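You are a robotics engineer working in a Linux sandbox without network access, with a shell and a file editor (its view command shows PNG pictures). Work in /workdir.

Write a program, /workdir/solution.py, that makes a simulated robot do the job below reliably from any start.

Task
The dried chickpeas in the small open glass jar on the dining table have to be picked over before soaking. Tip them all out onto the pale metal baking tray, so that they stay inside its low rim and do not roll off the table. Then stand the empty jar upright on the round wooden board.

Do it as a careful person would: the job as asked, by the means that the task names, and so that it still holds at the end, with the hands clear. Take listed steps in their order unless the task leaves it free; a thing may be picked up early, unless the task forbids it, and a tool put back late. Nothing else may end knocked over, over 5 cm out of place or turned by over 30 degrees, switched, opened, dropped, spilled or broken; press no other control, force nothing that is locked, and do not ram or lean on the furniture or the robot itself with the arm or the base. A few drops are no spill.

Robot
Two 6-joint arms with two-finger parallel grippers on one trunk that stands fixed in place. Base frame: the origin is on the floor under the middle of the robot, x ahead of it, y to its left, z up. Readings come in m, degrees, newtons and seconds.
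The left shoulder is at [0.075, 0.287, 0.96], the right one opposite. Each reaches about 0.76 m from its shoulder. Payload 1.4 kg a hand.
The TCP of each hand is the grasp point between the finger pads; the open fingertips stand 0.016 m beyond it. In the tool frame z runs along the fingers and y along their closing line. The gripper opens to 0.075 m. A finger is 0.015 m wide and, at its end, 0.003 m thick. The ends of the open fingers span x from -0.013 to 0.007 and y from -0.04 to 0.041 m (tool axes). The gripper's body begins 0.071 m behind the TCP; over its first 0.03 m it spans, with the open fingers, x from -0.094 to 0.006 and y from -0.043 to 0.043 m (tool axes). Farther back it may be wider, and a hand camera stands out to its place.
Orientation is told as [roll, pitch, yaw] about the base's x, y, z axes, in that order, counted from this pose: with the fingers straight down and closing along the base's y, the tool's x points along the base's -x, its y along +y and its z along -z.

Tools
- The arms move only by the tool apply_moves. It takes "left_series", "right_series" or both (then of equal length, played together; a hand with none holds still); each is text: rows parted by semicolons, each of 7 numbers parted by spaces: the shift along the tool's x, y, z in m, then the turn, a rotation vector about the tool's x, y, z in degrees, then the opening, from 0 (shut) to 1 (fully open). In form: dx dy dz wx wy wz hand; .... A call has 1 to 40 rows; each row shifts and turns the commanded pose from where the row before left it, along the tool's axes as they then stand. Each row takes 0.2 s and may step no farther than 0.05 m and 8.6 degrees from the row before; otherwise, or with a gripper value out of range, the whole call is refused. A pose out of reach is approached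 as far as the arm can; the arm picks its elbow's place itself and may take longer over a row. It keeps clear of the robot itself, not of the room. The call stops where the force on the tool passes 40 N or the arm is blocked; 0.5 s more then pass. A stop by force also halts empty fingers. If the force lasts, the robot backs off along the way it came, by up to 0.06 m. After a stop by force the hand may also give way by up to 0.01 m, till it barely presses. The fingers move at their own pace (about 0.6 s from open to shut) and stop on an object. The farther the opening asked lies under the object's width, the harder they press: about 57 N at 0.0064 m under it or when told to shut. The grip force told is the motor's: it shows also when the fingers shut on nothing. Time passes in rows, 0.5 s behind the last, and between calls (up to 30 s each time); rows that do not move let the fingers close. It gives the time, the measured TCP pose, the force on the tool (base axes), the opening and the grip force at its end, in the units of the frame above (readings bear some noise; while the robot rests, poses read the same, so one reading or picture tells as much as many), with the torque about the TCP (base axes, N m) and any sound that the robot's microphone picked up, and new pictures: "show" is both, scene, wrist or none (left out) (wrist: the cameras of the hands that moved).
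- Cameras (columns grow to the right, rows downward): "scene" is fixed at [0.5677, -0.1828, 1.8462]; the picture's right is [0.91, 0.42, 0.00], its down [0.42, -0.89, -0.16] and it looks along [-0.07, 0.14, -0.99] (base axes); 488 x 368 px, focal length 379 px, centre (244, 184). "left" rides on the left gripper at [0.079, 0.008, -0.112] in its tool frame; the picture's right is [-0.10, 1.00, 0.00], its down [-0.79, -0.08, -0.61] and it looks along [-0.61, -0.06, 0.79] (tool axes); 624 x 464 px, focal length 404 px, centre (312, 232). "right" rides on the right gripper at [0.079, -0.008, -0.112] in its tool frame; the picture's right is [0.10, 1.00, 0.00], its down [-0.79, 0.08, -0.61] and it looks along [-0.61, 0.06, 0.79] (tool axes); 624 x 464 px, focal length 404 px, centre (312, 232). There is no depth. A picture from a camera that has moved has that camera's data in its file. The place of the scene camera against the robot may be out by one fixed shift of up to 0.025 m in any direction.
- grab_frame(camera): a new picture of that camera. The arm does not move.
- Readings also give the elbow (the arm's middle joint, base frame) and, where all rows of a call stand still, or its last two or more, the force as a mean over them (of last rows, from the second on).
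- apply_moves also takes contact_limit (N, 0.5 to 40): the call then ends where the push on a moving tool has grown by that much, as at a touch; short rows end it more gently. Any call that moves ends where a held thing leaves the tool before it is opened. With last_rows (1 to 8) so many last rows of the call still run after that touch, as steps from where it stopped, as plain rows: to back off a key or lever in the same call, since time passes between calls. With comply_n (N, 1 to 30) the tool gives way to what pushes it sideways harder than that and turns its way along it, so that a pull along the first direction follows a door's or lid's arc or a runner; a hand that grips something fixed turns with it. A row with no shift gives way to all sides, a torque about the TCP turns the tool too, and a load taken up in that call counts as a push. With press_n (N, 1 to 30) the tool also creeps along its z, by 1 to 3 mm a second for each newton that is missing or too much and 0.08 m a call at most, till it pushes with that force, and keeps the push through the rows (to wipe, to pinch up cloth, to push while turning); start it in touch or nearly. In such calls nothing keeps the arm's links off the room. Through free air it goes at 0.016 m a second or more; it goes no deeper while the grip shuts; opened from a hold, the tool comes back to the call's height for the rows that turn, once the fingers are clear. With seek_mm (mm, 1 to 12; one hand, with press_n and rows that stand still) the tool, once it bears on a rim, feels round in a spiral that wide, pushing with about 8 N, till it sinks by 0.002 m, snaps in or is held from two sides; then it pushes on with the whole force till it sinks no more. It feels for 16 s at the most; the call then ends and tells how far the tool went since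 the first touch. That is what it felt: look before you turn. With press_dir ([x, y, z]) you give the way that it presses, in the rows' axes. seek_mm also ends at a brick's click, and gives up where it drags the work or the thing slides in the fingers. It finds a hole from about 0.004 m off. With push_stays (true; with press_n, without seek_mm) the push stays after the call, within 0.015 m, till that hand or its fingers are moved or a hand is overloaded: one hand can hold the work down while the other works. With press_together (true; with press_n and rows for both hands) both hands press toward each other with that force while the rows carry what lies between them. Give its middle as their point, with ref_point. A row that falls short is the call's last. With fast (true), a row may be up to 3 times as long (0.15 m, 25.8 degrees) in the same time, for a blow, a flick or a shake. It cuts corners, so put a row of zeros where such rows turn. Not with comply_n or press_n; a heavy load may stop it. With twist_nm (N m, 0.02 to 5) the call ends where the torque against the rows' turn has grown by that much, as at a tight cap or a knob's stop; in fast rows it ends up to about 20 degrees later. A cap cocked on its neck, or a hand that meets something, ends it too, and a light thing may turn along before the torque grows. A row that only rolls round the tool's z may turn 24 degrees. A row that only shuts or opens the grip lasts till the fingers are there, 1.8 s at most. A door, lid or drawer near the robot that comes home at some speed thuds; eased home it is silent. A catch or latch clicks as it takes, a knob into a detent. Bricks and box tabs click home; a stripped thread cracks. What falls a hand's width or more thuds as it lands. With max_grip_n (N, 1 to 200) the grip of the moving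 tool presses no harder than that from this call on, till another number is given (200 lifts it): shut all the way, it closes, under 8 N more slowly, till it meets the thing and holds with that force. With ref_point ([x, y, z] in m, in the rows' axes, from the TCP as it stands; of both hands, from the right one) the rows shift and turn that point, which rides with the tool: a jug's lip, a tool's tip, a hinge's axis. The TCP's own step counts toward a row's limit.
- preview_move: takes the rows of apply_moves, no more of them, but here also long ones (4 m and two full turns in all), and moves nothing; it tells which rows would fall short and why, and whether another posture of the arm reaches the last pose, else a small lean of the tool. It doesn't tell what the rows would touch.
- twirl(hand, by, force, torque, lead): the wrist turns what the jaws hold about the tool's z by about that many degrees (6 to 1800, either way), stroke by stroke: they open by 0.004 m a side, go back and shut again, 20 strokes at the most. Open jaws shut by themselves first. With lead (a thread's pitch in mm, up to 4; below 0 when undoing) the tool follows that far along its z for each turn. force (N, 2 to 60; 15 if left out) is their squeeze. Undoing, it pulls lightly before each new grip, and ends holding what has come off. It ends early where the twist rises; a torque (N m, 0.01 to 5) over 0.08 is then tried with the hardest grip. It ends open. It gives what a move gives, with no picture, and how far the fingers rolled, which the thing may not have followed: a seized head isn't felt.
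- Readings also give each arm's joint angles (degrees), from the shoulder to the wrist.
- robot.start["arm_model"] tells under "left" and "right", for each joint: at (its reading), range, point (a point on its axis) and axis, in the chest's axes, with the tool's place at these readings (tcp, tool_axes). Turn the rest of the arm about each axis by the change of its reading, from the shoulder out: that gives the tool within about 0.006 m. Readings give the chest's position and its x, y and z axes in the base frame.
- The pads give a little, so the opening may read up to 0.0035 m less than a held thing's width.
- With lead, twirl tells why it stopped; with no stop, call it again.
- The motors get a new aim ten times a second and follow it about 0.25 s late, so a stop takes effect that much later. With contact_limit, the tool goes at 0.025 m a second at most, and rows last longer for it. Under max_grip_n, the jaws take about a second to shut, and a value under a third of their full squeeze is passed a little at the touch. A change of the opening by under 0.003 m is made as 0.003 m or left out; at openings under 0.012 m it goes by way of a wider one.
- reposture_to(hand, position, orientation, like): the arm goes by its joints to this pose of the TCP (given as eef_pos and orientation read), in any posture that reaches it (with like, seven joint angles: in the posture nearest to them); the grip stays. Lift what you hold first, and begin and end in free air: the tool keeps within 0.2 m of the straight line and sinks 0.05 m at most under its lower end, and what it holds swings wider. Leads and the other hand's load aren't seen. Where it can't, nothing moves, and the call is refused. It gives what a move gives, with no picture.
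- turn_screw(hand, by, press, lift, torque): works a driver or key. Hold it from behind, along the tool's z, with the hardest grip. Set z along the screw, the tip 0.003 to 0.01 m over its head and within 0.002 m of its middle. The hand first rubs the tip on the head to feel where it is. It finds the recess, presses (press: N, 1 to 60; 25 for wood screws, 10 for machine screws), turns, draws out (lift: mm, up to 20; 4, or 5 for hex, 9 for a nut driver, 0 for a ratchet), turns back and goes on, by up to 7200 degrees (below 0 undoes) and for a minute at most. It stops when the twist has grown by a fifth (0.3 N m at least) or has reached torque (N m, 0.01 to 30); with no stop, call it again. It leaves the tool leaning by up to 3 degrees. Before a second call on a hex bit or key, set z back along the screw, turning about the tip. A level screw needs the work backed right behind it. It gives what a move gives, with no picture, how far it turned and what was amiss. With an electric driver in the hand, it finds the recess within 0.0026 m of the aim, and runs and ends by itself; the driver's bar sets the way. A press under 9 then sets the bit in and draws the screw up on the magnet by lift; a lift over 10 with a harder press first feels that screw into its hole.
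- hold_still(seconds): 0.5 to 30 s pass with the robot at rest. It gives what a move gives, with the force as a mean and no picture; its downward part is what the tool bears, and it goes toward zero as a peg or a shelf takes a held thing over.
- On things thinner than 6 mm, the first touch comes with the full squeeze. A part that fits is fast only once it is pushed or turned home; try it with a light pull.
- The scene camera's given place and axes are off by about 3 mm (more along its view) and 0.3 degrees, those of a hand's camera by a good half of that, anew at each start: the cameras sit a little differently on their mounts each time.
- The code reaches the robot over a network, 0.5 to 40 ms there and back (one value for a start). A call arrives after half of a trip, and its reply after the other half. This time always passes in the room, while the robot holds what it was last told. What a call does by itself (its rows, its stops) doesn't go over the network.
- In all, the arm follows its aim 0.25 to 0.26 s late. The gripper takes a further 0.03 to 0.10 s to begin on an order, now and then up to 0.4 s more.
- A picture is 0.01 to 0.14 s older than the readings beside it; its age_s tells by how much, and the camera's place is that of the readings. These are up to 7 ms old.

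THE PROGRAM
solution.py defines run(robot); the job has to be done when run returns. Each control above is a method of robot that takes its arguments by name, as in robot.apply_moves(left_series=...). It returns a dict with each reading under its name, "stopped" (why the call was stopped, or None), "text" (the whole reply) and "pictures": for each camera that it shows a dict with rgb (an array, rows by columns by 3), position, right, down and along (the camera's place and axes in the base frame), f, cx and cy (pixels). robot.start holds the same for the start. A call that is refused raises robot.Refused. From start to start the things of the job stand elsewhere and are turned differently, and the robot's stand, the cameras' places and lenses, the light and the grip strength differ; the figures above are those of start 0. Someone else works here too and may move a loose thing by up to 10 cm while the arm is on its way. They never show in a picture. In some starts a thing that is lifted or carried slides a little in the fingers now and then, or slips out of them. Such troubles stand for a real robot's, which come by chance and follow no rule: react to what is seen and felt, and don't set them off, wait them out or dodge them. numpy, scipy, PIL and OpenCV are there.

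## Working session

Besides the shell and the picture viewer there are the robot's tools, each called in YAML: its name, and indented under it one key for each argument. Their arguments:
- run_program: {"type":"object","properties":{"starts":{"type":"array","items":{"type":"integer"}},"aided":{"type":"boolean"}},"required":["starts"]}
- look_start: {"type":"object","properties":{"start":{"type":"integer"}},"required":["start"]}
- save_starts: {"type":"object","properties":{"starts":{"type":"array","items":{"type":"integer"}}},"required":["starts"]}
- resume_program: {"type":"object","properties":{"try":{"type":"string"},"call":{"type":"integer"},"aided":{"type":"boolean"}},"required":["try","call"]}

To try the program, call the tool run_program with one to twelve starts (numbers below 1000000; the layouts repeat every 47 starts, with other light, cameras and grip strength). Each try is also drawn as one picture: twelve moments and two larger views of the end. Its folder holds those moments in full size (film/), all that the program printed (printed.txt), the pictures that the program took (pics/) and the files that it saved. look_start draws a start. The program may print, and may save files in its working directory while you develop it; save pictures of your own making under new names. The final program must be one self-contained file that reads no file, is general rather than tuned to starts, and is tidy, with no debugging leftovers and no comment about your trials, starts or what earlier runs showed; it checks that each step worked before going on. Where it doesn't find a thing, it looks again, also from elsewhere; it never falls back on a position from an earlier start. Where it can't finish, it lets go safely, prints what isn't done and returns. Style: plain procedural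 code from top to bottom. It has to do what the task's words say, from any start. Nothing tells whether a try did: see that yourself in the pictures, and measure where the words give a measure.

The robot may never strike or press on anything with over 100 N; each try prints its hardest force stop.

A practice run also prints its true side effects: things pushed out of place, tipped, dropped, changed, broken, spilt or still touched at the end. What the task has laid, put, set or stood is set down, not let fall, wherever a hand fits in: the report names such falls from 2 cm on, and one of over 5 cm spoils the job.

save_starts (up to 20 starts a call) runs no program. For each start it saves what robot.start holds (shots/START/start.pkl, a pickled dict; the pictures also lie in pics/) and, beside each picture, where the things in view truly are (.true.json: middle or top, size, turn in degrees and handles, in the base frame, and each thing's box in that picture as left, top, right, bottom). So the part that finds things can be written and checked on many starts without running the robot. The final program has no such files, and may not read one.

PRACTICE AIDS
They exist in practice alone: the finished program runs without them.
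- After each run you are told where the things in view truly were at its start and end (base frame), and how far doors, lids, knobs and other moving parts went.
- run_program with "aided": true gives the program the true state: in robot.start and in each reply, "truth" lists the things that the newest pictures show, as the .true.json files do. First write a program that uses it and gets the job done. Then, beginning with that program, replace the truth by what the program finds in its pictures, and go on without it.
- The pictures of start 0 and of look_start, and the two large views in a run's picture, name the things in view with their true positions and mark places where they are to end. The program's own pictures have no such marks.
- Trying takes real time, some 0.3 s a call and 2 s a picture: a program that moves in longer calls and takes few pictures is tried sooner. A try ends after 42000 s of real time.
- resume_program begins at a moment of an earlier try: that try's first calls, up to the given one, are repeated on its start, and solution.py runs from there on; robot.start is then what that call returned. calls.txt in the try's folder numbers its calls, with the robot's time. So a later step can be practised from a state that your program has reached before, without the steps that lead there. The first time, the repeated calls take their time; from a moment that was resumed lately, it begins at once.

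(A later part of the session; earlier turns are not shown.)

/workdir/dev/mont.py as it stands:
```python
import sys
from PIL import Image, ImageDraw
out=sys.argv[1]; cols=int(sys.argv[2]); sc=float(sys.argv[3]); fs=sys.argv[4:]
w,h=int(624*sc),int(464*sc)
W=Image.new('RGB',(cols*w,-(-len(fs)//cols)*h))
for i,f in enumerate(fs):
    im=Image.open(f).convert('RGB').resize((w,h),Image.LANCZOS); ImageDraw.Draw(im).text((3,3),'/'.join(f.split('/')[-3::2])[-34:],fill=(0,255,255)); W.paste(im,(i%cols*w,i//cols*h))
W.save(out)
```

View /tmp/m.png

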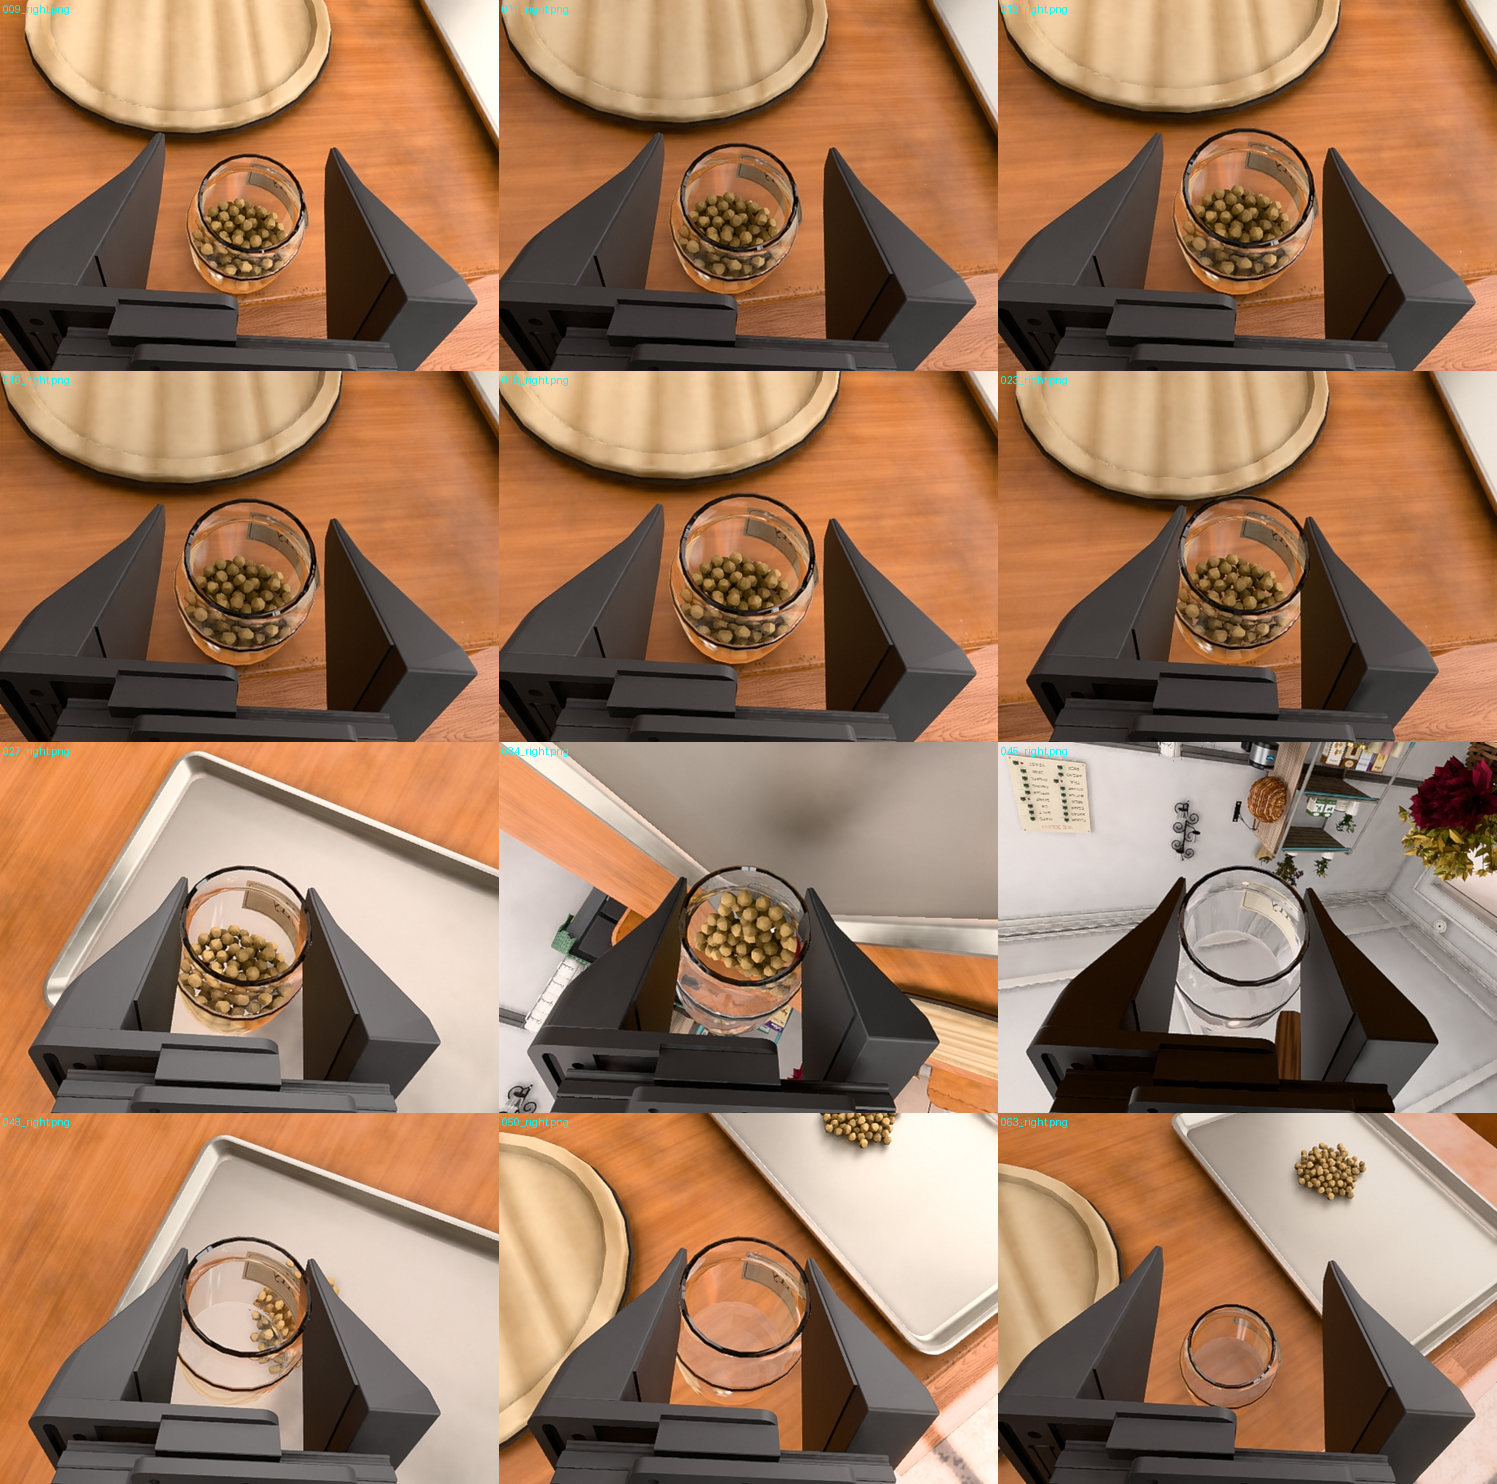

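```bash
cd /workdir/runs; sed -n '9,92p' 008_start4/trace.txt | cut -c1-150; cd 008_start4/pics; python3 ../../../dev/mont.py /tmp/m.png 3 0.8 $(ls *_right.png | sed -n '4,12p')
```

```text
 == PICK right 152.0 [ 0.364 -0.034]
[4]  t 12.3 right x20 at [ 0.3612 -0.0297  0.933 ] w 0.0750 gf 0 F [-1.3, 0.5, 1.7]
[5] grab_frame right TRUE jar [0.371, -0.035, 0.8]
   ring [ 0.371  -0.0377  0.8474] axis [ 0.05 -0.03  1.  ] sup 0.88
    sight [ 0.3745 -0.0396  0.8481] off [ 13.3  -9.9 -84.9]
[6]  t 14.3 right x5 at [ 0.3712 -0.0374  0.8735] w 0.0750 gf 0 F [-3.0, 0.2, 3.0]
[7] grab_frame right TRUE jar [0.371, -0.035, 0.8]
   ring [ 0.3763 -0.0389  0.8488] axis [ 0.07 -0.02  1.  ] sup 0.92
    sight [ 0.3776 -0.0395  0.8491] off [  6.4  -2.1 -24.4]
[8]  t 15.3 right x1 at [ 0.3774 -0.0364  0.8752] w 0.0750 gf 0 F [-6.6, 0.8, 1.9]
[9] grab_frame right TRUE jar [0.371, -0.035, 0.8]
   ring [ 0.376  -0.039   0.8487] axis [ 0.07 -0.02  1.  ] sup 0.90
    sight [ 0.3775 -0.0396  0.8488] off [  0.1  -3.2 -26.4]
[10]  t 17.0 right x5 at [ 0.3769 -0.0369  0.846 ] w 0.0750 gf 0 F [-2.6, 0.7, 0.9]
[11] grab_frame right TRUE jar [0.371, -0.035, 0.8]
   ring [ 0.3782 -0.0387  0.8494] axis [0.06 0.   1.  ] sup 0.82
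[12]  t 19.2 right x6 at [ 0.3787 -0.0362  0.8511] w 0.0534 gf 58 F [0.4, -0.1, 2.7]
[13]  t 20.5 right x4 at [ 0.378  -0.0375  0.875 ] w 0.0534 gf 58 F [0.8, 0.4, -4.4]
[14]  t 21.4 right x1 at [ 0.3795 -0.0365  0.8875] w 0.0528 gf 56 F [7.0, -0.4, -5.4]
[15] grab_frame right TRUE jar [0.375, -0.034, 0.829]
   ring [ 0.3806 -0.0383  0.8807] axis [ 0.04 -0.02  1.  ] sup 0.72
   HELD mouth [-7.1  0.4  1. ] depth -6.7 pitch 152 tilt 3 true-read [-3.  3. -7.]
   spot [ 0.656 -0.15 ] margin 0.130 25.0 152.5 True
[16]  t 24.4 right x8 at [ 0.6123 -0.1527  0.9042] w 0.0528 gf 55 F [-9.9, 1.1, -0.9]
[17] grab_frame scene TRUE jar [0.626, -0.167, 0.855]
    tray [ 0.6618 -0.1518] yaw 45 score 0.84
[18] grab_frame right TRUE jar [0.626, -0.167, 0.855]
   ring [ 0.6149 -0.1576  0.8976] axis [-0.29  0.3   0.91] sup 0.76
   HELD mouth [-8.5  0.5  1.6] depth -8.2 pitch 152 tilt 25 true-read [-2.  4. -2.]
[19]  t 26.0 right x4 at [ 0.6081 -0.1531  0.8886] w 0.0528 gf 55 F [-10.4, 0.4, -1.7]
[20]  t 27.4 right x4 at [ 0.6103 -0.1478  0.866 ] w 0.0528 gf 56 F [-7.5, 0.0, -1.9]
[21]  t 28.7 right x4 at [ 0.6251 -0.1471  0.8466] w 0.0528 gf 55 F [6.0, -0.3, -1.6]
[22]  t 30.0 right x4 at [ 0.6465 -0.15    0.825 ] w 0.0528 gf 55 F [-12.3, -2.0, -1.4]
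[23]  t 31.4 right x4 at [ 0.6737 -0.1513  0.8053] w 0.0528 gf 55 F [-12.6, -3.2, -1.2]
[24] grab_frame right TRUE jar [0.722, -0.158, 0.815]
   ring [ 0.6808 -0.1527  0.8087] axis [-0.98  0.14 -0.11] sup 0.82
   HELD mouth [-7.8  0.3  1.8] depth -7.6 pitch 148 tilt 96 true-read [-3.  1.  2.]
[25]  t 33.0 right x5 at [ 0.6776 -0.1524  0.7852] w 0.0528 gf 55 F [8.4, 2.2, -4.3]
[26]  t 34.5 right x5 at [ 0.68   -0.1502  0.7892] w 0.0528 gf 55 F [5.4, 0.7, -4.1]
[27]  t 36.1 right x5 at [ 0.6795 -0.1468  0.8071] w 0.0528 gf 56 F [-0.6, 0.8, -2.0]
[28]  t 37.6 right x5 at [ 0.6788 -0.1462  0.827 ] w 0.0528 gf 55 F [6.8, 1.3, -3.6]
[29]  t 39.1 right x5 at [ 0.6767 -0.147   0.8459] w 0.0528 gf 55 F [5.7, 1.6, -5.1]
[30]  t 40.7 right x5 at [ 0.6767 -0.1467  0.8656] w 0.0528 gf 55 F [4.2, 1.3, -3.1]
[31]  t 42.2 right x5 at [ 0.6781 -0.1463  0.8918] w 0.0528 gf 55 F [-1.9, -0.7, 2.5]
[32]  t 43.5 right x4 at [ 0.6781 -0.1461  0.8919] w 0.0528 gf 55 F [-1.2, 1.1, 0.1]
[33] grab_frame right TRUE jar [0.698, -0.141, 0.94]
   ring [ 0.6788 -0.1462  0.8994] axis [-0.52 -0.1  -0.85] sup 0.81
   HELD mouth [-7.5 -0.2  1. ] depth -6.7 pitch 146 tilt 148 true-read [-4.  1.  2.]
    PEAS False
[34]  t 49.2 right x25 at [ 0.6235 -0.15    0.9106] w 0.0528 gf 55 F [-2.9, 0.5, -3.4]
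[35] grab_frame right TRUE jar [0.64, -0.155, 0.86]
   ring [ 0.626  -0.1552  0.904 ] axis [-0.41  0.1   0.91] sup 0.82
   HELD mouth [-8.6 -0.1  1.6] depth -7.5 pitch 138 tilt 23 true-read [-3.  5. -3.]
    carry 10.0 ('left', 80.0, array([0.4341, 0.1936, 0.771 ]))
[36]  t 51.5 right x8 at [ 0.386  -0.0352  0.8842] w 0.0528 gf 55 F [8.2, 0.5, -3.0]
 == SET [ 0.3775 -0.0396  0.755 ]
[37] grab_frame right TRUE jar [0.386, -0.034, 0.822]
   ring [ 0.3884 -0.0391  0.871 ] axis [-0.07 -0.24  0.97] sup 0.83
   HELD mouth [-13.1  -0.1   4.7] depth -12.2 pitch 131 tilt 10 true-read [ 1. -2. -5.]
[38]  t 52.6 right x2 at [ 0.387  -0.0322  0.8945] w 0.0528 gf 56 F [3.2, 0.4, -1.8]
[39]  t 53.7 right x3 at [ 0.3759 -0.0354  0.8832] w 0.0528 gf 55 F [0.3, -1.0, 0.3]
[40]  t 54.6 right x2 at [ 0.3756 -0.035   0.8771] w 0.0528 gf 55 F [-1.0, -0.2, 1.7]
[41]  t 55.6 right x2 at [ 0.3755 -0.0346  0.8704] w 0.0528 gf 55 F [0.5, -0.4, 0.9]
[42]  t 56.5 right x2 at [ 0.3745 -0.035   0.864 ] w 0.0528 gf 55 F [-4.2, -1.6, 0.9]
[43]  t 57.4 right x2 at [ 0.3755 -0.0349  0.8615] w 0.0528 gf 55 F [-0.3, -1.5, 2.0]
[44]  t 58.4 right x2 at [ 0.3762 -0.0342  0.8611] w 0.0528 gf 55 F [0.0, -1.0, 2.7]
[45]  t 59.3 right x2 at [ 0.3766 -0.0334  0.8604] w 0.0528 gf 56 F [0.3, -1.1, 5.1]
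[46]  t 60.0 right x1 at [ 0.3763 -0.0335  0.8608] w 0.0528 gf 55 F [0.3, -0.9, 2.3]
[47]  t 61.8 right x5 at [ 0.3748 -0.0332  0.8577] w 0.0749 gf 0 F [-3.1, -1.6, 0.8]
[48]  t 63.5 right x6 at [ 0.3721 -0.0335  0.9359] w 0.0749 gf 0 F [0.6, -1.2, -1.8]
[49] grab_frame right TRUE jar [0.379, -0.038, 0.8]
   ring [ 0.3775 -0.0388  0.8473] axis [ 0.   -0.02  1.  ] sup 0.92
[50]  t 67.4 right x16 at [ 0.1657 -0.477   1.1115] w 0.0749 gf 0 F [2.0, -0.8, 2.0]
[51] grab_frame scene TRUE jar [0.379, -0.038, 0.8]
    tray [ 0.6627 -0.1509] yaw 45 score 0.95
    board [0.4341 0.1938] yaw 0 score 1.00
    carry 10.0 ('left', 80.0, array([0.4341, 0.1938, 0.771 ]))
 == PICK left 80.0 [ 0.3776 -0.0402]
[52]  t 72.0 left x19 at [ 0.3662 -0.029   0.9373] w 0.0750 gf 0 F [-8.0, 9.7, -3.2]
[53] grab_frame left TRUE jar [0.379, -0.038, 0.8]
   ring [ 0.3791 -0.0283  0.8435] axis [ 0.07 -0.03  1.  ] sup 0.92
    sight [ 0.3842 -0.0303  0.8444] off [ 18.   -1.3 -92.9]
[54]  t 73.9 left x5 at [ 0.3807 -0.0286  0.8794] w 0.0750 gf 0 F [-2.4, 2.5, 1.8]
[55] grab_frame left TRUE jar [0.379, -0.038, 0.8]
```

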